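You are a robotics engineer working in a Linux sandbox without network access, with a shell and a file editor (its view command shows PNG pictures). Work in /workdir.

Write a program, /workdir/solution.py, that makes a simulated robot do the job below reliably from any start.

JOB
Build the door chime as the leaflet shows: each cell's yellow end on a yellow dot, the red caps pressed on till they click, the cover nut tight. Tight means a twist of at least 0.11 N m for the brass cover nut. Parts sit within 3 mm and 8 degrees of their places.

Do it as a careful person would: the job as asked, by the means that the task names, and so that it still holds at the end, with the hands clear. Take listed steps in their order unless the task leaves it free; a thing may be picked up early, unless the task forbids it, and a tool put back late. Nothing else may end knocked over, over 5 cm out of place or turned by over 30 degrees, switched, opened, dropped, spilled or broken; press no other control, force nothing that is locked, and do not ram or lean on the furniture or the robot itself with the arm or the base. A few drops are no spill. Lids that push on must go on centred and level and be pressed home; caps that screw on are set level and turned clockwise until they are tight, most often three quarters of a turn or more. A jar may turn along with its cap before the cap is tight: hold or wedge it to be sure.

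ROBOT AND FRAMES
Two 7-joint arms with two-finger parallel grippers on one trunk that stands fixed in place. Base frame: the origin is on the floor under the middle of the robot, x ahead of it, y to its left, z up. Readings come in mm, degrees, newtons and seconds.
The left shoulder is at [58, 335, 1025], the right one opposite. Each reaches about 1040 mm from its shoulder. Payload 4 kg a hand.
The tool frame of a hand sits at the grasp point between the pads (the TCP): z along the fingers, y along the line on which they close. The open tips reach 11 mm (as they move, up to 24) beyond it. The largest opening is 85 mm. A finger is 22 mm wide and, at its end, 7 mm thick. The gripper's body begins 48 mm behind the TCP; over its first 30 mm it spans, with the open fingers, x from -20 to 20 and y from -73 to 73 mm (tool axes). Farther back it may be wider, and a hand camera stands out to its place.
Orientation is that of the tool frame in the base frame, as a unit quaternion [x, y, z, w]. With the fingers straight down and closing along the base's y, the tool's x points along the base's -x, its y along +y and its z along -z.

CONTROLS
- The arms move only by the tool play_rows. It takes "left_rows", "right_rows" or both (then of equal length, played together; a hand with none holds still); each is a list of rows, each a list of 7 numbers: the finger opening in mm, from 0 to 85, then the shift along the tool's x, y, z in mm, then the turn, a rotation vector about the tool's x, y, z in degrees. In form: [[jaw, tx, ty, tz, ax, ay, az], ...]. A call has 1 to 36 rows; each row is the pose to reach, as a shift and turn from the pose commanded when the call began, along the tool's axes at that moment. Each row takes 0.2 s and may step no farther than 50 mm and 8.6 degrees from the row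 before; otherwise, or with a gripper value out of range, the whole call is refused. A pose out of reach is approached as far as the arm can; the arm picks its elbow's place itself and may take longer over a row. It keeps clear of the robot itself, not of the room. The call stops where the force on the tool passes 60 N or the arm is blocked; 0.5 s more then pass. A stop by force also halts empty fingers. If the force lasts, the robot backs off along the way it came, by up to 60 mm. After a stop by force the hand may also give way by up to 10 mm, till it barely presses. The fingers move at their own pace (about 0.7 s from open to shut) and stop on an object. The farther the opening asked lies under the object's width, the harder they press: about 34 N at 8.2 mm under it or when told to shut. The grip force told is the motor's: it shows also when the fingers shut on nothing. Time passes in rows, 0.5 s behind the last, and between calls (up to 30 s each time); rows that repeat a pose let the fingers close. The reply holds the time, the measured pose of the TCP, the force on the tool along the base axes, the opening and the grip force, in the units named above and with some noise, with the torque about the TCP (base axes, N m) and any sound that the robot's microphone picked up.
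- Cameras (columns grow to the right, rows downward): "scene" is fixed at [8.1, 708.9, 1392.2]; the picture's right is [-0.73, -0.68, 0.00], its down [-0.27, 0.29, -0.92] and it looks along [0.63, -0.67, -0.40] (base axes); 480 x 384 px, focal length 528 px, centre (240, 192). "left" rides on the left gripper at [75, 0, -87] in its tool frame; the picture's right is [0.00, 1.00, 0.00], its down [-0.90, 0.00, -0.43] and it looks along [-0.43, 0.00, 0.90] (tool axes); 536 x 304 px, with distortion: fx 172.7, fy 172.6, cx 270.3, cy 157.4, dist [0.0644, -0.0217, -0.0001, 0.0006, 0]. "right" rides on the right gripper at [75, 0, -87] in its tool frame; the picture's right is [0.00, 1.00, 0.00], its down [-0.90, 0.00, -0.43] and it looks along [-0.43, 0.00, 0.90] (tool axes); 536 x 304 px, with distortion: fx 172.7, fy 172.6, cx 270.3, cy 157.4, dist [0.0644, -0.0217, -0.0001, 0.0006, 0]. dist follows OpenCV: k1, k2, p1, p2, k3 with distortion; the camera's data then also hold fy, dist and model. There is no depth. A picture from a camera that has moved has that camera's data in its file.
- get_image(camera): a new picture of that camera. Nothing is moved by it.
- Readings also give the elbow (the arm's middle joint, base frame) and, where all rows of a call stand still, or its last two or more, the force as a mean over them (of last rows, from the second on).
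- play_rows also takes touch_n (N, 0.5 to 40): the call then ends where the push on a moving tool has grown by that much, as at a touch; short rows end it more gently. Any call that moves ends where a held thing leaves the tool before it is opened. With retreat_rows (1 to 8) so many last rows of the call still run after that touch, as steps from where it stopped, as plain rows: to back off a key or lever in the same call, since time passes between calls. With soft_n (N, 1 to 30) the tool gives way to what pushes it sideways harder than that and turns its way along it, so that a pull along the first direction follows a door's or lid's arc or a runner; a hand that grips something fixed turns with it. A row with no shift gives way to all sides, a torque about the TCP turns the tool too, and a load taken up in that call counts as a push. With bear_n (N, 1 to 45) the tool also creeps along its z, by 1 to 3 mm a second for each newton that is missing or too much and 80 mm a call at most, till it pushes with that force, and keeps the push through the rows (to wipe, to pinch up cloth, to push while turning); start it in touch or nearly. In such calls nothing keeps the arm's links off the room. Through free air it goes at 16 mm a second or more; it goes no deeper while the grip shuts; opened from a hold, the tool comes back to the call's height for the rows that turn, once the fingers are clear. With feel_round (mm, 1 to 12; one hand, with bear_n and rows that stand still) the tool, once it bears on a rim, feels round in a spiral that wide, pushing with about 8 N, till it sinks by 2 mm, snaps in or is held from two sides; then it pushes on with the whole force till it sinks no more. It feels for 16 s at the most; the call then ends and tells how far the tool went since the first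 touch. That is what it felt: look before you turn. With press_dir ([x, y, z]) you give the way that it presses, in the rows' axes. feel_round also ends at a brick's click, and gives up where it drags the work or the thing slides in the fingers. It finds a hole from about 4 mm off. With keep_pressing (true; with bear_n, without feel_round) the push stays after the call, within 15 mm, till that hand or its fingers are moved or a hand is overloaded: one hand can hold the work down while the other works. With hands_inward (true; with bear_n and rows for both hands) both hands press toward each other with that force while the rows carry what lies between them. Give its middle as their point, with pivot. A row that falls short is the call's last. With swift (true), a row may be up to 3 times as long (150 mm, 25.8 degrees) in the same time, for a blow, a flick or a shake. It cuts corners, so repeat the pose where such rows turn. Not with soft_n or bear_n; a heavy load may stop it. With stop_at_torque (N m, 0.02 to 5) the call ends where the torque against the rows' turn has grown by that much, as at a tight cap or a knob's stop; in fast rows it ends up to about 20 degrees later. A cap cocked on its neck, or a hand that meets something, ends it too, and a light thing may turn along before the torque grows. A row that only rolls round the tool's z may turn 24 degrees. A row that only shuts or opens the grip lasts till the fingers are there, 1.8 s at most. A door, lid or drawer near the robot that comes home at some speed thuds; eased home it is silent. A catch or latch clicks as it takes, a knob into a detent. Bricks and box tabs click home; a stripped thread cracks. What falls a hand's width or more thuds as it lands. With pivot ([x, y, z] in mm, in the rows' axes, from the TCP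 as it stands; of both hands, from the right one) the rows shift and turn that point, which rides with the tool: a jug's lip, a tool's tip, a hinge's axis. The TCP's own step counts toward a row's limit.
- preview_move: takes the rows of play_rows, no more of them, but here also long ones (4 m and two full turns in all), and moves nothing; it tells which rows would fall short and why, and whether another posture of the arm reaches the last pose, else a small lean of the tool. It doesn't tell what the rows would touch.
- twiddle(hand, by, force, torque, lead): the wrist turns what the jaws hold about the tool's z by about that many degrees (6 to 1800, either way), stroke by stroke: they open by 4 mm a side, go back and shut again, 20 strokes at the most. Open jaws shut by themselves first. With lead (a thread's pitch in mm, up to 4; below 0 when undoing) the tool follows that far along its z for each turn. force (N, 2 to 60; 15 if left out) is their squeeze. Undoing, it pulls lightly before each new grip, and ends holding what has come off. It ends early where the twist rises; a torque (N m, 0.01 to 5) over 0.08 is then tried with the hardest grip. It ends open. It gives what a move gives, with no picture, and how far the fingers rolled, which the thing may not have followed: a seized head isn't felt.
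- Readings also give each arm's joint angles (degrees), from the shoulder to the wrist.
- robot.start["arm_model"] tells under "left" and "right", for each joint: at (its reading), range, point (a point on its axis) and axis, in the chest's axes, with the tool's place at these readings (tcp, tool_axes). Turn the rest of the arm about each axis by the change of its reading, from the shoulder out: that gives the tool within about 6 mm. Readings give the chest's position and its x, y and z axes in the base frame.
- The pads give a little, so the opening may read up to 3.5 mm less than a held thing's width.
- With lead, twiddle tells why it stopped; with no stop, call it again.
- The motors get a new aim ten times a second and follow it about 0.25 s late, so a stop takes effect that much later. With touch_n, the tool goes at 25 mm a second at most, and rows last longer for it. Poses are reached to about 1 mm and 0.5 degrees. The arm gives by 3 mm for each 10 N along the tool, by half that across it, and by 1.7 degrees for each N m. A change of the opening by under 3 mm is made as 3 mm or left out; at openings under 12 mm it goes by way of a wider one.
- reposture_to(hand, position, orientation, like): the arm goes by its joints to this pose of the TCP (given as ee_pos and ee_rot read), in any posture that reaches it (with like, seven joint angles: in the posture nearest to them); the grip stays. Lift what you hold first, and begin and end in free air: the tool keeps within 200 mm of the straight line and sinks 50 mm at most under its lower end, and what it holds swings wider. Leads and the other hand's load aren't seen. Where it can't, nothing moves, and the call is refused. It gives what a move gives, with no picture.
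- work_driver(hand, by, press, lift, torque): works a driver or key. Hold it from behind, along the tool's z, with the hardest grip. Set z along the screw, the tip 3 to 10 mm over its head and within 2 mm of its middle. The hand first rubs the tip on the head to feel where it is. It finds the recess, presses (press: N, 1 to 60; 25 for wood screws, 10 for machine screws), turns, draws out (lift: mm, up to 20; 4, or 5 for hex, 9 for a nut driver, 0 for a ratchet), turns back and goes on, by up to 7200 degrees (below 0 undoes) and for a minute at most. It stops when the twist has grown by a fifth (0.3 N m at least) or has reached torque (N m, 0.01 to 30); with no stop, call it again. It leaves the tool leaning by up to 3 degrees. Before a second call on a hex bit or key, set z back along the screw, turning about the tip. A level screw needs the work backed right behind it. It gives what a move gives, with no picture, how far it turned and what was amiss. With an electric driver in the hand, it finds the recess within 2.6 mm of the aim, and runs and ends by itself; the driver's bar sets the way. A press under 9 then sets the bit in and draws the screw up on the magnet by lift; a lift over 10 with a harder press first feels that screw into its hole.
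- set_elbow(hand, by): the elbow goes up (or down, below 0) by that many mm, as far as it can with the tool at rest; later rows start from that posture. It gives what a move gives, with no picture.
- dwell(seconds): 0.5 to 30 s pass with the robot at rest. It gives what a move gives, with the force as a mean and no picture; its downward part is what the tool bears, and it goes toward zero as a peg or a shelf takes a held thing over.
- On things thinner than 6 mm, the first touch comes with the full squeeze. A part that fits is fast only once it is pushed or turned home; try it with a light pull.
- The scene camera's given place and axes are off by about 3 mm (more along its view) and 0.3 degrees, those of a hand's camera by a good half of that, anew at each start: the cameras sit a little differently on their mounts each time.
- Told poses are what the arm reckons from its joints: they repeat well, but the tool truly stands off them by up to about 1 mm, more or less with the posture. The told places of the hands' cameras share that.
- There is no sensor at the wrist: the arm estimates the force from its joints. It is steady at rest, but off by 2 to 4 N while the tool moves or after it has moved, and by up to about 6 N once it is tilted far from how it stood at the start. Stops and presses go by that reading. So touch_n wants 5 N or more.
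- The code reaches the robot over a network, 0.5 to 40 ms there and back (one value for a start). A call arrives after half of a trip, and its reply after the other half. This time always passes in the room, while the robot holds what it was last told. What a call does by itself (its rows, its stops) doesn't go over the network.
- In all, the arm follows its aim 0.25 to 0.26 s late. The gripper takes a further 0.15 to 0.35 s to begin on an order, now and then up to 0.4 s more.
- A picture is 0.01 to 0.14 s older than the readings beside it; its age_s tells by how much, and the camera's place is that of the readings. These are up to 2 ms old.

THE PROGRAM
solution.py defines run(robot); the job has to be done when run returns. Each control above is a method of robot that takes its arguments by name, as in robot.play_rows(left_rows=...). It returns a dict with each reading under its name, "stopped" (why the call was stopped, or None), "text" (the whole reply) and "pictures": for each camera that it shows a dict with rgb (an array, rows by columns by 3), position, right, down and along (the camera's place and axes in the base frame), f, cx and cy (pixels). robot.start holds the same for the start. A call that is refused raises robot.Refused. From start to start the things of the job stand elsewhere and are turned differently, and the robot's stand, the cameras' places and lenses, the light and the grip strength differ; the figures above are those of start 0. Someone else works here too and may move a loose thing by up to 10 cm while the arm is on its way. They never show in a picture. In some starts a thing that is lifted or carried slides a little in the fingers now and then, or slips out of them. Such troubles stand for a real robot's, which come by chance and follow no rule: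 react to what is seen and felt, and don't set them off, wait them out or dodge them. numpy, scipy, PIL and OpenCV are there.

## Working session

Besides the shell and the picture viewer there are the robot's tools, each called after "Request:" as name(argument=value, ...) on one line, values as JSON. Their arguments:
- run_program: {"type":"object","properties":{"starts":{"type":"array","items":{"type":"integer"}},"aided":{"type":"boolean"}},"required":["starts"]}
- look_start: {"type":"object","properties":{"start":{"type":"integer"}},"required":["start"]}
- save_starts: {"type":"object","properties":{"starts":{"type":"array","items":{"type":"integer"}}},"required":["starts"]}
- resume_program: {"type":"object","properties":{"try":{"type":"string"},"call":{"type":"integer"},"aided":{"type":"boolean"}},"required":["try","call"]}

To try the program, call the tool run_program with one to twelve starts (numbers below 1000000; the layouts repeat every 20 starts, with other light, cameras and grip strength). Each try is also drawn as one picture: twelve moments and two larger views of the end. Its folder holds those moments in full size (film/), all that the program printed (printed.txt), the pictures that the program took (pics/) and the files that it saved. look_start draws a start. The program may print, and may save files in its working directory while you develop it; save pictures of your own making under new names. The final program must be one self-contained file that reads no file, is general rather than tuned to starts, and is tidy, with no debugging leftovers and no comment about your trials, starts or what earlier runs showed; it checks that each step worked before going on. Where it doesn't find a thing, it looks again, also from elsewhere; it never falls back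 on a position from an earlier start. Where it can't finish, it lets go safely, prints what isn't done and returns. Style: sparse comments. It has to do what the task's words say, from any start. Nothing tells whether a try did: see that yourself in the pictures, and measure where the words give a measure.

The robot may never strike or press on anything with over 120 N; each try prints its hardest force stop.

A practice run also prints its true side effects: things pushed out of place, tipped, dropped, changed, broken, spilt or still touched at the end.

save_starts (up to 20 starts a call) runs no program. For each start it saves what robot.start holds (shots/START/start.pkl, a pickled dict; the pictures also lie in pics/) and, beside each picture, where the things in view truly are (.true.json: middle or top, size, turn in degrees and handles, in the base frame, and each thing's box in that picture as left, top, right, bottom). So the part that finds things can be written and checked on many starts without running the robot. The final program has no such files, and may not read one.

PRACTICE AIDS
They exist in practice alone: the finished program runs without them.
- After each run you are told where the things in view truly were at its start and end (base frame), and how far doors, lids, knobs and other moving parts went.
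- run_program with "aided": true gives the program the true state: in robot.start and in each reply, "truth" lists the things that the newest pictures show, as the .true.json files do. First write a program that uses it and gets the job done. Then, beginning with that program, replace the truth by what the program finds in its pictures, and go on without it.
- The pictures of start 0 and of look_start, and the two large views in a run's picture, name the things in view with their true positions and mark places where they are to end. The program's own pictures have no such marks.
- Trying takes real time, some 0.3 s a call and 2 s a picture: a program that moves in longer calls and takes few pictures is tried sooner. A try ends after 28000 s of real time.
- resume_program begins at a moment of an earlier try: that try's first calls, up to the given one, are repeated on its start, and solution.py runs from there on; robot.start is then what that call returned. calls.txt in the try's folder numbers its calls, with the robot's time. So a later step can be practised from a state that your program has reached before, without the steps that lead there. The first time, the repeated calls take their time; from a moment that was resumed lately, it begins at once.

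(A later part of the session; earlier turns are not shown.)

```bash
cd /workdir; ls; wc -l src/*.py solution.py; cat build.sh; cat xinj.py; cat t28.py
```

```text
__pycache__
an.sh
build.sh
col.py
e.py
ed.py
geo.py
lay.py
leaf.py
lg.sh
lib0.py
loc.py
met1.py
met2.py
met3.py
met4.py
met5.py
mine
pics
rc.sh
res.sh
runs
shots
sm.sh
solution.py
src
src_008
src_010
src_011
src_017
src_020
src_022
src_023
start0
t1.py
t10.py
t11.py
t12.py
t13.py
t14.py
t15.py
t16.py
t17.py
t18.py
t19.py
t2.py
t20.py
t21.py
t22.py
t23.py
t24.py
t25.py
t26.py
t27.py
t28.py
t3.py
t30.py
t31.py
t32.py
t33.py
t34.py
t35.py
t36.py
t37.py
t38.py
t39.py
t4.py
t40.py
t41.py
t5.py
t6.py
t7.py
t8.py
t9.py
tile.py
v.py
x1.py
x2.py
x3.py
x4.py
x5.py
xinj.py
xp.py
xs.py
   291 src/a_vision.py
   311 src/b_parts.py
   175 src/c_hand.py
   749 src/d_job.py
    47 src/z_debug.py
  1573 solution.py
  3146 total
#!/bin/bash
# ./build.sh [final] [extra.py]
cd /workdir
if [ "$1" = final ]; then cat src/a_*.py src/b_*.py src/c_*.py src/d_*.py | grep -v '#D$' | sed -E 's/^    (.*)  #F$/\1/' > solution.py
else cat src/a_*.py src/b_*.py src/c_*.py src/d_*.py src/z_debug.py $@ > solution.py; fi
python3 -m py_compile solution.py && wc -l solution.py

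import random
class Proxy:
    """practice only: opens the fingers in mid-carry"""
    def __init__(s, r): s.r = r; s.job = None; s.arm = False; s.rng = random.Random(int(r.start['pictures']['scene']['rgb'].astype(int).sum())); s.over = 0.55
    def __getattr__(s, n): return getattr(s.r, n)
    def play_rows(s, **k):
        key = next(n for n in k if n.endswith('_rows')); h = s.job and s.job.active
        if s.arm and h and h.load and len(k[key]) > 5 and 'touch_n' not in k:
            P = [apply(inv(h.chime) @ h.aim @ FLIP @ twist(r[1:]) @ FLIP, [0, 0, 0]) for r in k[key]]
            idx = [i for i, p in enumerate(P[:-2]) if i > 0]
            on = [i for i in idx if abs(P[i][0]) < 150 and abs(P[i][1]) < 70]
            i = max(s.rng.choice(on if on and s.rng.random() < s.over else idx) - 2, 0); s.arm = False
            log('INJECT', h.load.name, P[i])
            k[key] = [r if n < i else [h.load.width + 8] + r[1:] for n, r in enumerate(k[key])][:i + 5]
        return s.r.play_rows(**k)
RATE = {'cell': 0.15, 'grommet': 0.25, 'cap': 0.3, 'coil': 0.5, 'clamp': 0.4, 'long bar': 0.3, 'short bar': 0.3, 'cover': 0.4, 'nut': 0.5}
_fetch, _run, _install = Job.fetch, run, Job.install
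def fetch(self, part, seat):
    hand = _fetch(self, part, seat)
    self.robot.job = self
    self.robot.arm = self.fresh and self.robot.rng.random() < RATE[part.name]; self.fresh = False
    return hand
def install(self, part, seat):
    self.fresh = True
    _install(self, part, seat)
Job.fetch, Job.install = fetch, install
def run(robot): _run(Proxy(robot))
# offline smoke test of the planners
from t6 import *
import types
st=pickle.load(open(glob.glob('shots/*/start.pkl')[0],'rb'))
job=Job(types.SimpleNamespace(start=st)); job.chime=job.bench=pose(525,20,905,-90); job.sides=[1,-1,1,-1]
job.built=job.steps()[:6]; job.racks=[(job.bench@pose(u,40,5.4),(80,60,3)) for u in (-160,-205,-250,-295)]
job.source=job.bench@pose(240,200)
for h in (job.left,job.right): h.chime=job.chime
job.travel=lambda *a,**k:None; job.lay=lambda h,g: print('   lay tilt',round(tilt_of(g)),'slack',round(h.slack(g)))
def grasp(hand,part,T,G): hand.at=T@G; hand.load=part; hand.grip=G; return True
job.grasp=grasp
for part,T in [(CAP,pose(-150,-20,7,30)@rolled(90)@pose(z=-6)),(CAP,pose(-150,-20,6)@rolled(180)@pose(z=-6)),(GROMMET,pose(-20,40,8)),(COIL,pose(150,-20,14,30)@rolled(90)@pose(z=-15)),(CLAMP,pose(200,-80,7)@rolled(90)@pose(z=-4.5)),(LONG_BAR,pose(0,36,18)@rolled(80)@pose(z=-2)),(CELL,pose(-130,0,4,20)@pitched(-10)),(NUT,pose(200,-60,11)@rolled(90)@pose(z=-7)),(COVER,pose(100,0,30)@pitched(-15))]:
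    t0=time.time(); job.retrieve(job.left if T[0,3]<0 else job.right,part,job.chime@T,0); print('   ',round(time.time()-t0,1),'s')
```

```bash
cd /workdir; cat src/d_job.py
```

```text
# ---------------------------------------------------------------- the job

TRANSIT, LANE, EDGE, BACK, WALL = 72.0, 45.0, -135.0, 290.0, 490.0
# Places in the chime's frame, and the hand's pitch, from which the bench is looked over.
OVERVIEWS = {"left": [(-170, -10, 130, 0), (-340, -10, 130, 0), (-420, 130, 170, 25), (-260, 90, 160, 20)],
             "right": [(0, -20, 130, 0), (170, -10, 130, 0), (290, -10, 130, 0), (280, 130, 180, 25),
                       (190, 130, 180, 25)]}
FIXTURES = ([(pose(), (230, 125, PLATE_TOP)), (pose(STUD_X), (10, 10, STUD_TOP))]
            + [(pose(-30, y), (100, 3, 20)) for y in (-27.5, 27.5)]
            + [(pose(x, y), (8, 8, PIN_TOP)) for x, y in (*PINS, (-102.5, 0), (42.5, 0))])
KIT = {COVER: 1, LONG_BAR: 1, SHORT_BAR: 1, CLAMP: 1, COIL: 1, CELL: 4, CAP: 4, GROMMET: 4, NUT: 1}
# Heights over its seat: where a part first meets the chime, where it counts as in, where it is sent;
# and the push that it may get.
SEATING = {CELL: (9, 6, -6, 25), CLAMP: (9.5, 2.5, -3, 10), COIL: (8, 2.5, -3, 8), GROMMET: (22, 2.5, -2, 14),
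           LONG_BAR: (12, 4, 2, 10), SHORT_BAR: (12, 4, 2, 10), CAP: (8, 4, -3, 14), COVER: (17, 2.5, -3, 12),
           NUT: (5.6, 2.3, -6, 8)}
# How far over its seat a part may stand once it is pressed, and the hardest press that it may get.
PRESSES = {CELL: (1, 38), CLAMP: (1.5, 15), COIL: (1.5, 15), GROMMET: (2, 5), LONG_BAR: (1.5, 12),
           SHORT_BAR: (1.5, 12), CAP: (0.5, 45), COVER: (1.5, 15), NUT: (2.5, -9)}
COVER_SEAT, NUT_SEAT = pose(z=PLATE_TOP), pose(STUD_X, 0, 47)
THREAD, TIGHT = 6.7, 0.17


class Failure(Exception):
    pass


def aligned(T, other):
    """T, or T turned half round, whichever is more like the other pose."""
    return T @ pose(yaw=180 * (T[:3, 0] @ other[:3, 0] < 0))


def distances(points, T, size):
    p = apply(inv(T), points) - [0, 0, size[2] / 2]
    return np.linalg.norm(np.maximum(np.abs(p) - np.divide(size, 2), 0), axis=-1)


class Job:
    def __init__(self, robot):
        self.robot = robot
        self.left, self.right = Hand(robot, "left"), Hand(robot, "right")
        self.active = self.chime = self.bench = self.sides = None
        self.leaflets, self.racks, self.homes = [], [], {}
        self.random = np.random.default_rng(0)
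        self.needed = dict(KIT)
        self.loose = {part: [] for part in KIT}
        self.measured = None
        self.todo, self.built = [], []

    # ------------------------------------------------------------ getting about

    def park(self, hand):
        y = 400 if hand is self.left else -330
        if self.chime is not None:
            y = self.chime[1, 3] + (430 if hand is self.left else -310)
        goal = hand.facing(pose(400, y, hand.shoulder[2] + 80), 0 if hand is self.left else -60)
        if hand.chime is None:
            hand.raise_elbow()
            hand.move(goal)
        else:
            self.travel(hand, goal, above=50)

    def use(self, hand):
        if self.active not in (None, hand):
            self.park(self.active)
        self.active = hand

    def cruise(self, hand):
        """The TCP's height over the bench at which fingers and load pass over everything."""
        if not hand.load:
            return TRANSIT + TIPS
        underside = apply(inv(hand.grip), box(*hand.load.size[:2], 0, 0))
        return TRANSIT + max(TIPS, hand.grip[2, 3], -underside[:, 2].min())

    def unwind(self, hand):
        """Sets the arm's posture right, high over the bench's front on the arm's own side."""
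        H = pose(430, 0.8 * hand.shoulder[1], hand.shoulder[2] + 90)
        H = hand.facing(H, hand.bearing(H) + hand.sign * hand.roll(hand.aim))
        hand.move(*self.route(hand, H, 50, LANE), touch_n=20)
        if np.linalg.norm(hand.at[:3, 3] - H[:3, 3]) < 60:
            with suppress(self.robot.Refused):
                hand.unwind()

    def route(self, hand, goal, above, lane):
        """Poses that lead to goal above everything on the bench, keeping in front of the leaflet."""
        C = hand.chime if self.bench is None else self.bench
        turn = abs(hand.coordinates(goal)[6] - hand.coordinates(hand.aim)[6])
        if hand.load:
            lane = min(lane, 75 - hand.load.size[0 if turn > 25 else 1] / 2)
        ends = []
        for H in (hand.aim, goal):
            _, v, w = apply(inv(C), H[:3, 3])
            lifted = raised(H, max(0, self.cruise(hand) + above - w))
            ends.append([lifted, pose(*C[:3, 1] * min(0, lane - v)) @ lifted])
        way = ends[0] + ends[1][::-1]
        if apart(hand.aim, goal) < 40 and turn < 20 and not above:
            way = [raised(H, max(hand.aim[2, 3], goal[2, 3]) - H[2, 3]) for H in (hand.aim, goal)]
        return [hand.leaned(H) for H in way + [goal]]

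    def travel(self, hand, goal, above=0, lane=LANE, jaw=None, rest=2):
        hand.raise_elbow()
        for again in range(3):
            if hand.wound_up() and apart(hand.aim, goal) > 40 or again == 2:
                self.unwind(hand)
            care = {"touch_n": 15} if again else {}
            if not hand.move(*self.route(hand, goal, above + 40 * bool(again), lane), jaw=jaw, rest=rest,
                             step=32 if hand.load else 45, **care):
                return
        raise Failure("the hand's way is blocked")

    def obstacles(self, ignore=None):
        boxes = [(self.chime @ T, size) for T, size in FIXTURES]
        boxes += [(self.chime @ seat, part.size) for part, seat in self.built]
        boxes += [(T, part.size) for part in KIT for T in self.likely(part) if T is not ignore]
        return boxes

    def crowding(self, poses, gap, ignore):
        """A cost for each pose of a hand that comes near other things."""
        points = np.array([apply(H, envelope(gap)) for H in poses])
        u, _, w = np.moveaxis(apply(inv(self.bench), points), -1, 0)
        cost = 40 * np.maximum(0, -w.min(1)) + 5 * np.maximum(0, u.max(1) - WALL)
        for T, (length, width, height) in self.obstacles(ignore):
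            if np.linalg.norm(points[:, 0] - T[:3, 3], axis=1).min() < 250:
                cost += 40 * np.maximum(3 - distances(points, T, (length, width, height - 3)).min(1), 0)
        for leaflet in self.leaflets:
            cost += 8 * np.maximum(16 - distances(points, *leaflet).min(1), 0)
        return cost

    # ------------------------------------------------------------ finding the way round

    def find_chime(self, hand):
        hand.raise_elbow()
        for x, y in ((400, -70), (480, -70), (400, -220), (400, 80)):
            hand.move(hand.facing(pose(x, y, hand.shoulder[2] + 90)), jaw=85, rest=2)
            view = hand.look()
            for z in hand.shoulder[2] - np.array([120, 150, 90, 180]):
                for rough, in candidates(view, PLATE, np.array([x + 80, y, z]), 280):
                    fit = lying([view], PLATE, rough, 8, 30)
                    fit = lying([view], PLATE, fit.pose, 4, 10)
                    if fit.score > 0.7 and fit.support > 60:
                        return aligned(fit.pose, pose(yaw=-90) if self.chime is None else self.chime)
        raise Failure("the chime's base was not found")

    def calibrate(self, hand):
        """Views the base from four sides and feels its height, then fits it and the camera's mount."""
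        self.use(hand)
        for again in range(3):
            C = hand.chime = self.find_chime(hand) if again or self.chime is None else self.chime
            views = []
            for k in range(4):
                self.travel(hand, hand.facing(C @ pose(-30 * hand.sign, 0, 105)) @ pose(yaw=hand.sign * 90 * k), jaw=85)
                views.append(hand.look())
            fit = lying(views, PLATE, lying(views, PLATE, C, 12, 30).pose, 4, 10)
            log("plate", untwist(inv(C) @ fit.pose), fit.score)  #D
            if fit.score < 0.3:
                continue
            bed = pose(*apply(fit.pose, [-30, 0, BED_TOP + TIPS]), yaw_of(hand.aim))
            self.travel(hand, raised(bed, 25), jaw=0)
            self.touch(hand, raised(bed, -15), slack=30)
            mount, C = fit_mount(views, raised(fit.pose, hand.at[2, 3] - bed[2, 3]))
            hand.rise(60)
            log("mount", hand.side, mount, untwist(C), [lying([v], PLATE, C, 2).score for v in views])  #D
            if abs(mount[:3]).max() < 12 and all(Fit([v], PLATE.shape, C, np.zeros(6), 2).score > 0.6 for v in views):
                hand.mount, hand.chime = mount, C
                return views
        raise Failure("the chime's base could not be measured")

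    def touch(self, hand, goal, slack=1e9, force=7, step=10):
        """Moves towards goal until the hand meets something within slack of it."""
        for _ in range(3):
            stopped = hand.move(goal, step=step, touch_n=force)
            if not stopped or np.linalg.norm(hand.at[:3, 3] - goal[:3, 3]) < slack:
                break
        return stopped

    def read_dots(self, views):
        """Turns the chime's frame so that the dots lie in the cradles, and tells each one's side."""
        def yellow(C):
            return np.array([[np.mean([share(view, "brass", apply(C, cylinder(5, BED_TOP, BED_TOP, x, y)))
                                       for view in views]) for y in (-DOT_Y, DOT_Y)] for x in CRADLES])

        turn = max(pose(), pose(yaw=180), key=lambda T: np.ptp(yellow(self.right.chime @ T), axis=1).sum())
        self.chime = self.right.chime = self.right.chime @ turn
        log("dots", yellow(self.chime).tolist())  #D
        return np.where(yellow(self.chime).argmax(1), 1, -1)

    def overviews(self, hand, shift=0):
        self.use(hand)
        views = []
        for u, v, w, pitch in OVERVIEWS[hand.side]:
            H = hand.facing(self.bench @ pose(u + shift, v, w)) @ pitched(-pitch)
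            self.travel(hand, H, jaw=85, lane=130 if hand.aim[2, 3] > H[2, 3] - 55 else LANE)
            views.append(hand.look())
        return views

    def find_leaflets(self, views):
        """Leaning boxes for the leaflets, from the white along their feet."""
        us, vs = np.arange(-640, 320, 4), np.arange(80, 170, 2)
        grid = apply(self.bench, np.dstack([*np.meshgrid(us, vs), np.zeros((len(vs), len(us)))]))
        white, count = 0, 1e-6
        for view in views:
            colour, seen = view.colours_at(grid)
            seen &= np.linalg.norm(grid - view.eye, axis=2) < 400
            white, count = white + likeness(colour, "white") * seen, count + seen
        white = white / count > 0.4
        foot = int(np.argmax(white[:, us > -300].sum(1) > 50))
        runs = ndimage.label(ndimage.binary_closing(white[max(foot - 4, 0):foot + 5].any(0), np.ones(5)))[0]
        for run, in ndimage.find_objects(runs):
            u0, u1 = us[run][0] - 2, us[run][-1] + 2
            if u1 - u0 > 60:
                T = self.bench @ pose((u0 + u1) / 2, vs[foot] - 3) @ rolled(-23)
                self.leaflets.append((T @ pose(0, 100, -100), (u1 - u0, 200, 400)))
                log("leaflet", u0, u1, vs[foot])  #D

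    def likely(self, part):
        return self.loose[part][:self.needed[part]]

    def pages(self):
        return [apply(T, box(length, 0, 100, height, 0, -width / 2)) for T, (length, width, height) in self.leaflets]

    def on_bench(self, T):
        u, v, _ = apply(inv(self.bench), T[:3, 3])
        return abs(u) < WALL and EDGE + 3 < v < BACK

    def spot(self, view, part, centre, radius):
        """Sightings of loose parts of this kind: those on the bench and on no other known thing."""
        solids = [solids_of(PLATE, self.chime)] + [solids_of(p, self.chime @ T) for p, T in self.built]
        solids += [solids_of(p, T) for p in KIT if p.size[0] > part.size[0] for T in self.likely(p)]
        free = view.without(solids + self.pages())
        fits = []
        for fit in sightings(view, part, centre, radius):
            middle = apply(fit.pose, [[[0, 0, part.size[2] / 2]]])
            ring = apply(fit.pose, cylinder(part.size[0] + 24, 0, 0))
            if free.colours_at(middle)[1].all() and (part.period or share(free, "wood", ring) > 0.5):
                fits.append(fit)
        return [fit for fit in fits if self.on_bench(fit.pose)]

    def survey(self, views, part):
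        """Where the views show parts of this kind, the surest first."""
        heaps = []
        for view in views:
            centre = np.r_[apply(view.tool, [-30, 0, 0])[:2], self.chime[2, 3] + part.rest]
            for fit in self.spot(view, part, centre, 240):
                heap = next((h for h in heaps if apart(h[0].pose, fit.pose) < 12), [])
                if not heap:
                    heaps.append(heap)
                heap.append(fit)

        def trust(heap):
            return sum(fit.score ** 2 for fit in heap)

        heaps = sorted((heap for heap in heaps if trust(heap) > 0.45), key=trust, reverse=True)
        log("stock", part.name, [(np.round(h[0].pose[:2, 3]).tolist(), [round(f.score, 1) for f in h]) for h in heaps])  #D
        return [max(heap, key=lambda fit: fit.support * fit.score).pose for heap in heaps]

    def prepare(self):
        self.park(self.left)
        self.sides = self.read_dots(self.calibrate(self.right))
        self.bench = self.chime
        views = self.overviews(self.right)
        self.calibrate(self.left)
        if apart(self.left.chime, self.chime) > 6:
            self.chime = self.right.chime = raised(self.left.chime, self.chime[2, 3] - self.left.chime[2, 3])
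        views += self.overviews(self.left)
        self.find_leaflets(views)
        for part in KIT:
            self.loose[part] = self.survey(views, part)
        self.racks = [(T, (max(p.size[0], 80), 60, 3)) for p in KIT if p.rest for T in self.likely(p)]
        self.homes = {p: T for p in KIT if p.size[0] > 100 for T in self.likely(p)}
        self.todo = self.steps()

    def search(self, part, shift):
        for hand in sorted((self.left, self.right), key=lambda hand: hand is not self.active):
            self.loose[part] = self.survey(self.overviews(hand, shift), part)
            if self.loose[part]:
                return
        for u in (0, -150, 150, -300, 290):
            if self.recover(part, self.bench @ pose(u + shift, -20)):
                return

    # ------------------------------------------------------------ taking a part

    def plan(self, hand, part, T, seat):
        """The best grip for taking the part from T to its seat, and what it costs."""
        options = []
        for pitch in (0, 4, 8, 13, -4, -8):
            grips = [part.grip(yaw, pitch) for yaw in part.turns]
            taking = [T @ G for G in grips]
            placing = np.array([hand.strain(self.chime @ seat @ G) for G in grips])
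            cost = (self.crowding(taking, part.opening, T) + [hand.strain(H) for H in taking]
                    + (placing if part.period == 360 else placing.min()) + 2.5 * abs(pitch))
            options.append((cost.min() + 4 * (hand is not self.active), grips[cost.argmin()]))
< truncated lines 295-450 >
...     options = []
        for shape, P, tip, cost in self.ways_to_hold(part, T):
            length, _, height = shape.size
            highest = height - 2 if shape.width != part.size[0] or part is not COIL else height / 2 - 6
            if part is CELL and length > 20 or not part.period and tilt_of(T) > 45:
                highest = height / 2 + 2.5
            for tips in np.arange(shape.tips, highest, 1.5):
                G = replace(shape, tips=tips).grip(0, 15 * (tip[0, 2] > 0))
                cost_here = cost + 3 * (tips - shape.tips) + hand.strain(P @ G) + self.random.uniform(0, daring)
                options.append((cost_here + self.crowding([P @ G], shape.opening - 2, None)[0],
                                replace(shape, tips=tips), P, G, tip, highest - tips + 0.5))
        cost, shape, P, G, tip, short = min(options, key=lambda option: option[0])
        log("RETRIEVE", part.name, cost, shape.width, shape.spare, shape.tips, shape.grip_x, short, tilt_of(tip), untwist(inv(self.chime) @ P))  #D
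        self.travel(hand, raised(P @ G, shape.size[2] - shape.tips + 22), above=15, jaw=shape.opening - 2)
        self.grasp(hand, shape, P, G, short)
        self.lay(hand, self.set_down(hand, part, tip))

    def seat_under(self, part, T):
        """The open seat that a part at T has gone into, if any."""
        deep = 6 if part is CELL else SEATING[part][0] - 1
        for seat in (seat for p, seat in self.todo if p is part):
            off = inv(self.chime @ seat) @ T
            turn = wrap(yaw_of(off), part.period) if part.period else 0
            if apart(off, pose()) < 4 and off[2, 3] < deep and tilt_of(off) < 15 and abs(turn) < 10:
                return seat
        return None

    def recover(self, part, place):
        """Looks for a stray part around a place and sees to it that it lies well. Tells whether there was one."""
        radius = 170
        for attempt in range(12):
            with suppress(Slipped):
                if self.active.pinches():
                    self.lay(self.active, self.active.origin)
                    place = self.active.at
                views, T = self.inspect(part, place, radius)
                if T is None:
                    return False
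                if apart(T, place) > 60:
                    place, radius = T, 60
                    continue
                self.measured = self.resting(views, part, T)
                if self.measured is not None:
                    self.loose[part].insert(0, self.measured)
                    return True
                seat = self.seat_under(part, T)
                if seat is not None and self.press(self.active, part, seat):
                    return True
                if part is CELL and self.seat_under(part, T @ pose(yaw=180)) is not None:
                    raise Failure("a cell is stuck in a cradle the wrong way round")
                self.retrieve(self.active, part, T, 8 * attempt)
            place, radius = self.active.at, 170
        raise Failure(f"a {part.name} lies where it cannot be got at")

    # ------------------------------------------------------------ putting it in

    def track(self, hand, view):
        """Follows the base, which stands loose. Returns how far it has moved, None if it is not seen."""
        carried = [solids_of(hand.load, hand.at @ inv(hand.grip))] if hand.load else []

        def measure(C):
            if not self.needed[COVER]:
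                return lying([view.without(carried)], COVER, C @ COVER_SEAT, 5, 1)
            solids = [solids_of(part, C @ T) for part, T in self.built]
            return Fit([view.without(solids + carried)], PLATE.shape, C, [3, 3, 0, 0, 0, 1.5], 7)

        fit = measure(hand.chime)
        log("chime", untwist(inv(hand.chime) @ fit.pose)[[0, 1, 5]], fit.score, fit.support, fit.sigma[[0, 1, 5]], fit.swell)  #D
        if fit.score < 0.6:
            rough = candidates(view.without(carried), PLATE, hand.chime[:3, 3], 130)
            fit = max([fit] + [measure(measure(aligned(T, hand.chime)).pose) for T, in rough], key=lambda f: f.score)
        if fit.score < 0.6 or fit.sigma[:2].max() > 0.4:
            return None
        x, y, _, _, _, yaw = untwist(inv(hand.chime) @ fit.pose)
        for owner in (self, self.left, self.right):
            owner.chime = owner.chime @ pose(x, y, 0, yaw)
        return np.hypot(x, y) + abs(yaw)

    def watch(self, hand, H):
        """Looks at the base from over its middle, with the hand turned like H."""
        if hand.load is COVER:
            self.travel(hand, raised(H, 55))
            TAG[0] = "offer cover"  #D
            return hand.look()
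        yaw = yaw_of(inv(hand.chime) @ H)
        height = max(100, self.cruise(hand))
        for reach, up in ((40, 0), (40, 0), (20, 30), (0, 60), (40, 0)):
            self.travel(hand, hand.chime @ pose(0, reach * np.sin(np.radians(yaw)), height + up, yaw))
            TAG[0] = "offer " + (hand.load.name if hand.load else "")  #D
            view = hand.look()
            moved = self.track(hand, view)
            if moved is not None and moved < 10:
                return view
        raise Failure("the chime's base went out of sight")

    def check_grip(self, hand, view):
        """Measures how the part sits in the fingers. Tells whether that is still known well."""
        part, T = hand.load, hand.at @ inv(hand.grip)
        fit = Fit([view], part.held or part.shape, T, part.play, 4)
        shift = untwist(inv(T) @ fit.pose)
        log("held", shift, fit.score, fit.support, fit.sigma, shows(view, part, fit.pose))  #D
        plain = fit.support > 100 and fit.score > 0.6
        likely = fit.score > 0.3 and shows(view, part, fit.pose) and abs(shift).max() < (5 if part.period else 2)
        if plain or likely:
            hand.grip = inv(fit.pose) @ hand.at
        return plain or likely

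    def approach(self, hand, goal, entry):
        """Comes down in short steps, each of which corrects the last one's error."""
        over = raised(goal, entry + 9)
        hand.move(raised(over, max(0, hand.aim[2, 3] - over[2, 3])), over)
        for height in (6, 3.5, 1.5):
            hand.move(raised(goal, entry + height), step=3, rest=1)

    def tuck(self, hand, goal, seat):
        """Dips a cell's flat end into its cradle, draws it against the wall there and levels the cell."""
        end = hand.chime @ seat @ pose(-CELL.size[0] / 2)

        def at(shift, height, lean):
            return end @ twist([-shift, 0, height, 0, -lean, 0]) @ inv(end) @ goal

        self.approach(hand, at(-2, 0, 7), 9)
        hand.move(at(-2, 6, 7), step=2)
        if hand.at[2, 3] - at(-2, 6, 7)[2, 3] > 1.3:
            return None
        hand.move(at(1, 6, 7), at(1.3, 6.2, 3.5), at(1.6, 6.4, 0), at(2, 3, 0), step=1.2)
        return at(2, 0, 0)

    def lower(self, hand, goal):
        """Lowers the part, working it past an edge in small circles. Tells whether it went in."""
        _, inside, depth, push = SEATING[hand.load]
        k = np.arange(1, 25)
        circles = np.interp(k, [0, 4, 20, 24], [0, 1, 1.8, 0]) * np.exp(1j * k * np.pi / 4)
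        for again in range(3):
            if again:
                hand.move(*(pose(c.real, c.imag, height - 1.5 - n / 10) @ goal @ pose(yaw=0.5 * abs(c) * np.sin(2 * n))
                            for n, c in zip(k, circles)))
            hand.move(raised(goal, depth), step=2, touch_n=push)
            height = hand.at[2, 3] - goal[2, 3]
            log("DOWN" if height < inside else "STALL", hand.load.name, again, hand.chime[:3, :3].T @ (hand.at[:3, 3] - goal[:3, 3]), hand.force)  #D
            if height < inside:
                hand.move(hand.at)
                return True
        return False

    def turned(self, hand, seat):
        """Of the ways round in which the held part fits its seat, the easiest for the hand."""
        yaws = {360: (0,), 180: (0, 180), 0: (90, 75, 105, 60, 120, -90)}[hand.load.period]

        def effort(S):
            H = hand.chime @ S @ hand.grip
            return hand.strain(H) + bool(hand.load.period) * abs(wrap(yaw_of(H) - yaw_of(hand.aim))) / 10

        return min((seat @ pose(yaw=yaw) for yaw in yaws), key=effort)

    def insert(self, hand, seat):
        """Brings the held part into its seat, and tells whether it went in."""
        entry = SEATING[hand.load][0]
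        seat = self.turned(hand, seat)
        for _ in range(3):
            if not self.check_grip(hand, self.watch(hand, hand.chime @ seat @ hand.grip)):
                break
            goal = hand.chime @ seat @ hand.grip
            goal = hand.chime @ pose(*OFF.get(hand.load.name, lambda: (0, 0))()) @ inv(hand.chime) @ goal  #D
            if hand.load is CELL:
                # Its cradle grips it, so once it is in there it cannot be lifted without the base.
                tucked = self.tuck(hand, goal, seat)
                if tucked is not None:
                    hand.move(raised(tucked, -6), step=2, touch_n=25)
                    log("DOWN cell", hand.chime[:3, :3].T @ (hand.at[:3, 3] - tucked[:3, 3]), hand.force)  #D
                    hand.move(hand.at)
                    return True
            else:
                self.approach(hand, goal, entry)
                if self.lower(hand, goal):
                    return True
            TAG[0] = "stall"; hand.look()  #D
            hand.rise(entry + 5 + goal[2, 3] - hand.aim[2, 3], step=3)
        return False

    def push_home(self, hand, part, seat):
        """Presses on the part until it is down or clicks. Returns how far it then stands over its seat."""
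        force = PRESSES[part][1]
        top = apply(hand.chime @ seat, [part.grip_x, 0, part.size[2]])
        over = hand.leaned(pose(*top + [0, 0, TIPS + 16], yaw_of(hand.aim)))
        self.travel(hand, over, jaw=8 if part is GROMMET else 0, rest=4)
        hand.move(raised(over, -23), step=2.5, touch_n=8)
        for pushed in range(0, 49, 6):
            height = apply(hand.at, [0, 0, -TIPS])[2] - 0.15 * tilt_of(over) - top[2]
            log("PRESSED", part.name, pushed, height, hand.force, hand.clicks)  #D
            down = hand.clicks or height < -2.5 if part is CAP else height < 0.1
            if down or hand.force[2] > force or pushed == 48 or hand.move(raised(hand.aim, -6), step=3, rest=1):
                break
        if hand.pinches():
            hand.set_jaw(18)
        hand.rise(pushed + 16 - min(height, 0), step=10)
        return height

    def press(self, hand, part, seat):
        """Presses a part home and ticks its step off. Tells whether it went home."""
        for _ in range(3):
            height = self.push_home(hand, part, seat)
            if abs(height + 1) < PRESSES[part][0] + 1 or part is CAP and hand.clicks:
                self.needed[part] -= 1
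                self.built.append((part, seat))
                self.todo = [step for step in self.todo if step[1] is not seat]
                return True
            if part not in (CELL, CAP) or height < -2.5:
                break
            self.watch(hand, hand.aim)
        log("NOT HOME", height)  #D
        if part in (CELL, CAP) and -2.5 < height < 5:
            # Partly in, it would lift the base with it if it were taken out.
            raise Failure(f"a {part.name} could not be pressed home")
        return False

    def attempt(self, part, seat):
        with suppress(Slipped):
            hand = self.fetch(part, seat)
            if hand is None:
                return
            if self.insert(hand, seat):
                hand.set_jaw(part.width + 4)
                hand.move(raised(hand.aim, 8), hand.leaned(raised(hand.aim, part.size[2] - part.tips + 16)), step=8)
                if self.press(hand, part, seat):
                    return
        log("SLIPPED" if not self.active.load else "NOT IN", part.name)  #D
        self.recover(part, self.active.at)

    def install(self, part, seat):
        """Keeps at it until one more part of this kind is in."""
        count, shifts = self.needed[part], [-60, 60, 0]
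        for _ in range(16):
            if self.loose[part]:
                self.attempt(part, seat)
            elif shifts:
                self.search(part, shifts.pop())
            if self.needed[part] < count:
                return
        raise Failure(f"the {part.name} did not go into its place" if self.loose[part] else f"no {part.name} was found")

    # ------------------------------------------------------------ the steps

    def tighten(self, hand):
        yaw = hand.bearing(hand.aim) + hand.sign * (150 + 50 * hand.sign)
        height = THREAD
        for _ in range(8):
            self.travel(hand, pose(*apply(hand.chime @ NUT_SEAT, [0, 0, 55]), yaw), jaw=32)
            TAG[0] = "nut"  #D
            self.track(hand, hand.look())
            goal = pose(*apply(hand.chime @ NUT_SEAT, [0, 0, NUT.tips + TIPS]), yaw)
            self.approach(hand, raised(goal, height), 10)
            self.touch(hand, raised(goal, height), step=3)
            tight = hand.twiddle(720, TIGHT)
            height = float(np.clip(hand.at[2, 3] - goal[2, 3], 1, THREAD))
            hand.move(raised(hand.aim, 24), jaw=32, step=8)
            if tight:
                height = self.push_home(hand, NUT, NUT_SEAT)
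                TAG[0] = "tight"; hand.move(raised(hand.aim, 10), jaw=32, rest=3); self.track(hand, hand.look())  #D
                if abs(height) < 2:
                    return
        raise Failure("the nut is not tight")

    def steps(self):
        """The parts and their seats, in the leaflet's order."""
        return ([(CELL, pose(x, 0, BED_TOP, 90 * side)) for x, side in zip(CRADLES, self.sides)]
                + [(CLAMP, pose(-30, 0, 26)), (COIL, pose(90, 0, PLATE_TOP, 90))]
                + [(GROMMET, pose(x, y, COLLAR_TOP)) for x, y in PINS]
                + [(LONG_BAR, pose(0, 45, 24)), (SHORT_BAR, pose(0, -45, 24))]
                + [(CAP, pose(x, y, 28)) for x, y in PINS]
                + [(COVER, COVER_SEAT), (NUT, raised(NUT_SEAT, THREAD))])

    def build(self):
        if not restore(self):  #D
            self.prepare()  #F
        while self.todo:
            log("STEP", self.todo[0][0].name); dump(self, 1)  #D
            self.install(*self.todo[0])
        self.tighten(self.active)

    def finish(self):
        hand = self.active or self.right
        if hand.load:
            self.lay(hand, hand.origin)
        if hand.chime is not None:
            self.park(hand)


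def run(robot):
    job = Job(robot)
    try:
        job.build()
        print("The chime is built.")
    except (Failure, robot.Refused) as trouble:
        undone = [f"fit {count} x {part.name}" for part, count in job.needed.items() if count]
        print(f"Stopped: {trouble}. Not done: {', '.join(undone + ['tighten the nut'])}.")
    try:
        job.finish()
    except (Failure, Slipped, robot.Refused) as trouble:
        print(f"The hand could not be put aside: {trouble!r}")
```

```bash
cd /workdir; sed -n 280,455p src/d_job.py
```

```text
            if self.recover(part, self.bench @ pose(u + shift, -20)):
                return

    # ------------------------------------------------------------ taking a part

    def plan(self, hand, part, T, seat):
        """The best grip for taking the part from T to its seat, and what it costs."""
        options = []
        for pitch in (0, 4, 8, 13, -4, -8):
            grips = [part.grip(yaw, pitch) for yaw in part.turns]
            taking = [T @ G for G in grips]
            placing = np.array([hand.strain(self.chime @ seat @ G) for G in grips])
            cost = (self.crowding(taking, part.opening, T) + [hand.strain(H) for H in taking]
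                    + (placing if part.period == 360 else placing.min()) + 2.5 * abs(pitch))
            options.append((cost.min() + 4 * (hand is not self.active), grips[cost.argmin()]))
            if cost.min() < 2.5 * abs(pitch) + 10:
                break
        return min(options, key=lambda option: option[0])

    def fetch(self, part, seat):
        """Takes the handiest loose part of this kind. Returns the hand, or None if the part has gone."""
        cost, G, hand, T = min(((*self.plan(hand, part, T, seat), hand, T) for T in self.likely(part)
                                for hand in (self.left, self.right)), key=lambda option: option[0])
        log("plan", part.name, hand.side, cost, (inv(self.chime) @ T)[:3, 3], untwist(G))  #D
        TAG[0] = "hover " + part.name  #D
        self.use(hand)
        if part is COVER:
            self.watch(hand, hand.facing(hand.chime))
        self.travel(hand, raised(T @ G, part.size[2] - part.tips + 22), jaw=part.opening)
        now = self.identify(hand.look(), part, T)
        self.loose[part] = [P for P in self.loose[part] if P is not T]
        if now is None:
            return None
        if apart(now, T) > 8 or abs(wrap(yaw_of(now) - yaw_of(T))) > 10:
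            self.loose[part].insert(0, now)
            return None
        self.left.clicks = self.right.clicks = 0
        self.grasp(hand, part, now, G)
        return hand

    def identify(self, view, part, T):
        """The part that was last seen at T, as it lies now."""
        others = [P for P in self.likely(part) if P is not T]
        for radius in (20, 130):
            fits = [fit for fit in self.spot(view, part, T[:3, 3], radius)
                    if all(apart(fit.pose, P) > 10 for P in others)]
            if not fits and radius == 20:
                fits = [fit for fit in [lying([view], part, T)] if fit.score > 0.6 and shows(view, part, fit.pose)]
            if fits:
                now = max(fits, key=lambda fit: fit.score - apart(fit.pose, T) / 500).pose
                log("seen", untwist(inv(T) @ now), [f.score for f in fits])  #D
                if part.period != 360:
                    turn = wrap(yaw_of(now) - yaw_of(T), part.period) if part.period else 0
                    now = pose(*now[:3, 3], yaw_of(T) + turn)
                return now
        log("not seen")  #D
        return T if T is self.measured else None

    def grasp(self, hand, part, T, G, short=3):
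        """Takes the part, if the fingers get down to within so much of where they should be."""
        goal = hand.leaned(T @ G)
        goal = raised(goal, 0.2 * tilt_of(inv(T @ G) @ goal))
        hand.move(hand.leaned(raised(goal, part.size[2] - part.tips + 4)))
        self.touch(hand, goal, step=10 if short == 3 else 3)
        if hand.at[2, 3] - goal[2, 3] < short:
            hand.set_jaw(part.width - part.squeeze)
        if not hand.holds(part) or hand.jaw > part.width:
            hand.set_jaw(part.opening)
            hand.rise(part.size[2] + 20)
            raise Slipped
        # The pads centre the part and square it to themselves; a long part keeps most of its roll.
        G = inv(T) @ hand.at @ pose(z=-TIPS)
        turn = pose(yaw=yaw_of(G) - (wrap(yaw_of(G), 180) if part.period else 0))
        x, _, z, roll, pitch, _ = untwist(inv(turn) @ G)
        G = twist([x, 0, z, 0.7 * roll if part.play[3] else 0, pitch, 0]) @ pose(z=TIPS)
        hand.load, hand.origin, hand.grip = part, hand.at, turn @ G if part.period else G
        hand.rise(12, step=6)

    def lay(self, hand, goal):
        """Sets what the fingers hold down, by touch, with the hand near goal."""
        log("PUT BACK")  #D
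        self.travel(hand, raised(goal, 20), above=15)
        self.touch(hand, raised(goal, -5), slack=12, step=3)
        height = hand.load.size[2] if hand.load else 15
        hand.set_jaw(min(hand.gap + 12, 85))
        hand.rise(height + 20)

    # ------------------------------------------------------------ getting a dropped part back

    def inspect(self, part, place, radius):
        """Views a place from four sides. Returns the views and the pose of a stray part there, or None."""
        u, v, _ = apply(inv(self.bench), place[:3, 3])
        over = self.bench @ pose(np.clip(u, -380, 300), np.clip(v, -60, LANE), 100 + part.size[0] / 4)
        hand = min((self.left, self.right), key=lambda hand: hand.strain(hand.facing(over)) + 20 * (hand is not self.active))
        self.use(hand)
        kinds = (part, *LOOKALIKES.get(part, ()))
        views = []
        for k in sorted(range(4), reverse=bool(hand.roll(hand.aim) > 170)):
            self.travel(hand, hand.facing(over) @ pose(yaw=hand.sign * 90 * k) @ pose(-15), above=15, jaw=85)
            TAG[0] = "stray " + part.name  #D
            views.append(hand.look())
        if abs(u) < 130 and part is not COVER:
            self.track(hand, views[0])
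        known = [solids_of(p, self.chime @ seat, 0.5) for p, seat in self.built if p in kinds]
        known += [solids_of(p, T) for p in kinds for T in self.likely(p)]
        views = [view.without(known + self.pages()) for view in views]
        pickle.dump((part.name, views[0].n, known + self.pages(), np.r_[place[:2, 3], hand.chime[2, 3]], radius), open(f"i{views[0].n:03d}.pkl", "wb"))  #D
        found = locate(views, part, np.r_[place[:2, 3], hand.chime[2, 3]], radius)
        return views, next(filter(self.on_bench, found), None)

    def resting(self, views, part, T):
        """The part's pose if it lies at T ready to be taken: upright, on the bench or its rack. Else None."""
        length, _, height = part.size
        x, y, z = apply(T, [0, 0, height / 2]) - [0, 0, height / 2]
        level = min(self.active.chime[2, 3] + np.array([0, part.rest]), key=lambda level: abs(level - z))
        fit = lying(views, part, pose(x, y, level, yaw_of(T)), 3)
        off_base = distances(solids_of(part, fit.pose, -1), self.chime, (*PLATE.size[:2], 200)).min() > 1
        crowded = self.crowding([fit.pose @ part.grip(yaw, 0) for yaw in part.turns], part.opening, None).min()
        log("resting", z - level, tilt_of(T), T[2, 0] * length / 2, fit.score, off_base, crowded)  #D
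        flat = tilt_of(T) < 20 and abs(z - level) < 2.5 + length / 100 and abs(T[2, 0]) * length < 8
        return fit.pose if flat and off_base and crowded < 100 and fit.score > 0.4 else None

    def ways_to_hold(self, part, T):
        """For a part that lies anyhow at T: stand-ins for it, their poses, the turn that rights each, and a cost."""
        length, width, height = part.size
        if part is COVER:
            yield from ((replace(part, grip_x=5 * k), T @ pose(yaw=90 + 90 * k), pose(), 0) for k in (-1, 1))
            return
        roll = roll_of(T)
        c, s = np.abs([np.cos(np.radians(roll)), np.sin(np.radians(roll))])
        face, across, tall = (width, height)[int(s > c)], width * c + height * s, width * s + height * c
        if part is CELL or not part.period:
            across, tall = face, (height, width)[int(s > c)]
        middle = pose(*apply(T, [0, 0, height / 2]), yaw_of(T))
        middle = middle @ pitched(np.clip(-np.degrees(np.arcsin(T[2, 0])), -20, 20) * bool(part.period))
        tipped = abs(roll) > 45
        for yaw in range(0, 360, 180 if length > 100 else 90 if part.period or s > c else 15):
            P = middle @ pose(0, 0, -tall / 2, yaw)
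            shape = replace(part, size=(length, across, tall), width=face, spare=across - face + 2,
                            tips=min(part.tips, tall - 12) if part is COIL else part.tips)
            tip, cost = rolled(tipped * (length > 100) * (48 if part is CLAMP else 22)), 40 * tipped
            if yaw % 180 and (part.period or tipped):
                shape = replace(part, size=(across, length, tall), width=length, tips=min(part.tips, 4))
                # Held like this it can be set up: the end on the camera's side will be the top.
                if tipped and (P[:3, 0] @ T[:3, 2] < 0.5 or part not in (CAP, COIL)):
                    tip, cost = pitched(73), 0
                elif part.period:
                    cost += 20
            for x in np.arange(-3, 4) * min(shape.size[0] / 8, 20):
                yield replace(shape, grip_x=x), P, tip, cost + 20 * abs(x + 3.5 * (tip[0, 2] > 0)) / shape.size[0]

    def set_down(self, hand, part, tip):
        """The hand's pose that lays its load, tipped like this, where it came from or on a roomy spot."""
        length, width, height = hand.load.size
        load = apply(inv(hand.grip), np.vstack([box(k * length, width, 0, height) for k in (1, 0.7, 0.4, 0.1)]))
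        H = tip @ hand.grip
        H = raised(H, 0.5 - apply(H, np.vstack([load, envelope(hand.load.width)]))[:, 2].min())
        spots = [self.bench @ pose(u, v) for u in range(-300, 220, 25) for v in (-95, -75, -55, -35)]
        goals = [T @ pose(yaw=yaw) @ H for T in spots for yaw in range(0, 360, 18)]
        if part in self.homes:
            goals = [self.homes[part] @ pose(yaw=yaw) @ H for yaw in (0, 180)]
        points = np.array([apply(H, load) for H in goals])
        room = [distances(points, T, size).min(1) for T, size in self.obstacles() + self.racks]
        room = np.min(room + [np.maximum(apply(inv(self.bench), points)[..., 1].min(1) - EDGE, 0)], axis=0)
        costs = 900 / (room + 3) + self.crowding(goals, hand.load.opening, None) + [hand.strain(H) for H in goals]
        log("release", costs.min(), room[costs.argmin()], untwist(inv(self.bench) @ goals[costs.argmin()])[:3], hand.roll(goals[costs.argmin()]), tilt_of(goals[costs.argmin()]))  #D
        return goals[costs.argmin()]

    def retrieve(self, hand, part, T, daring):
        """Picks up a part however it lies, and lays it down, turned towards the right way up."""
        options = []
        for shape, P, tip, cost in self.ways_to_hold(part, T):
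            length, _, height = shape.size
            highest = height - 2 if shape.width != part.size[0] or part is not COIL else height / 2 - 6
            if part is CELL and length > 20 or not part.period and tilt_of(T) > 45:
                highest = height / 2 + 2.5
```

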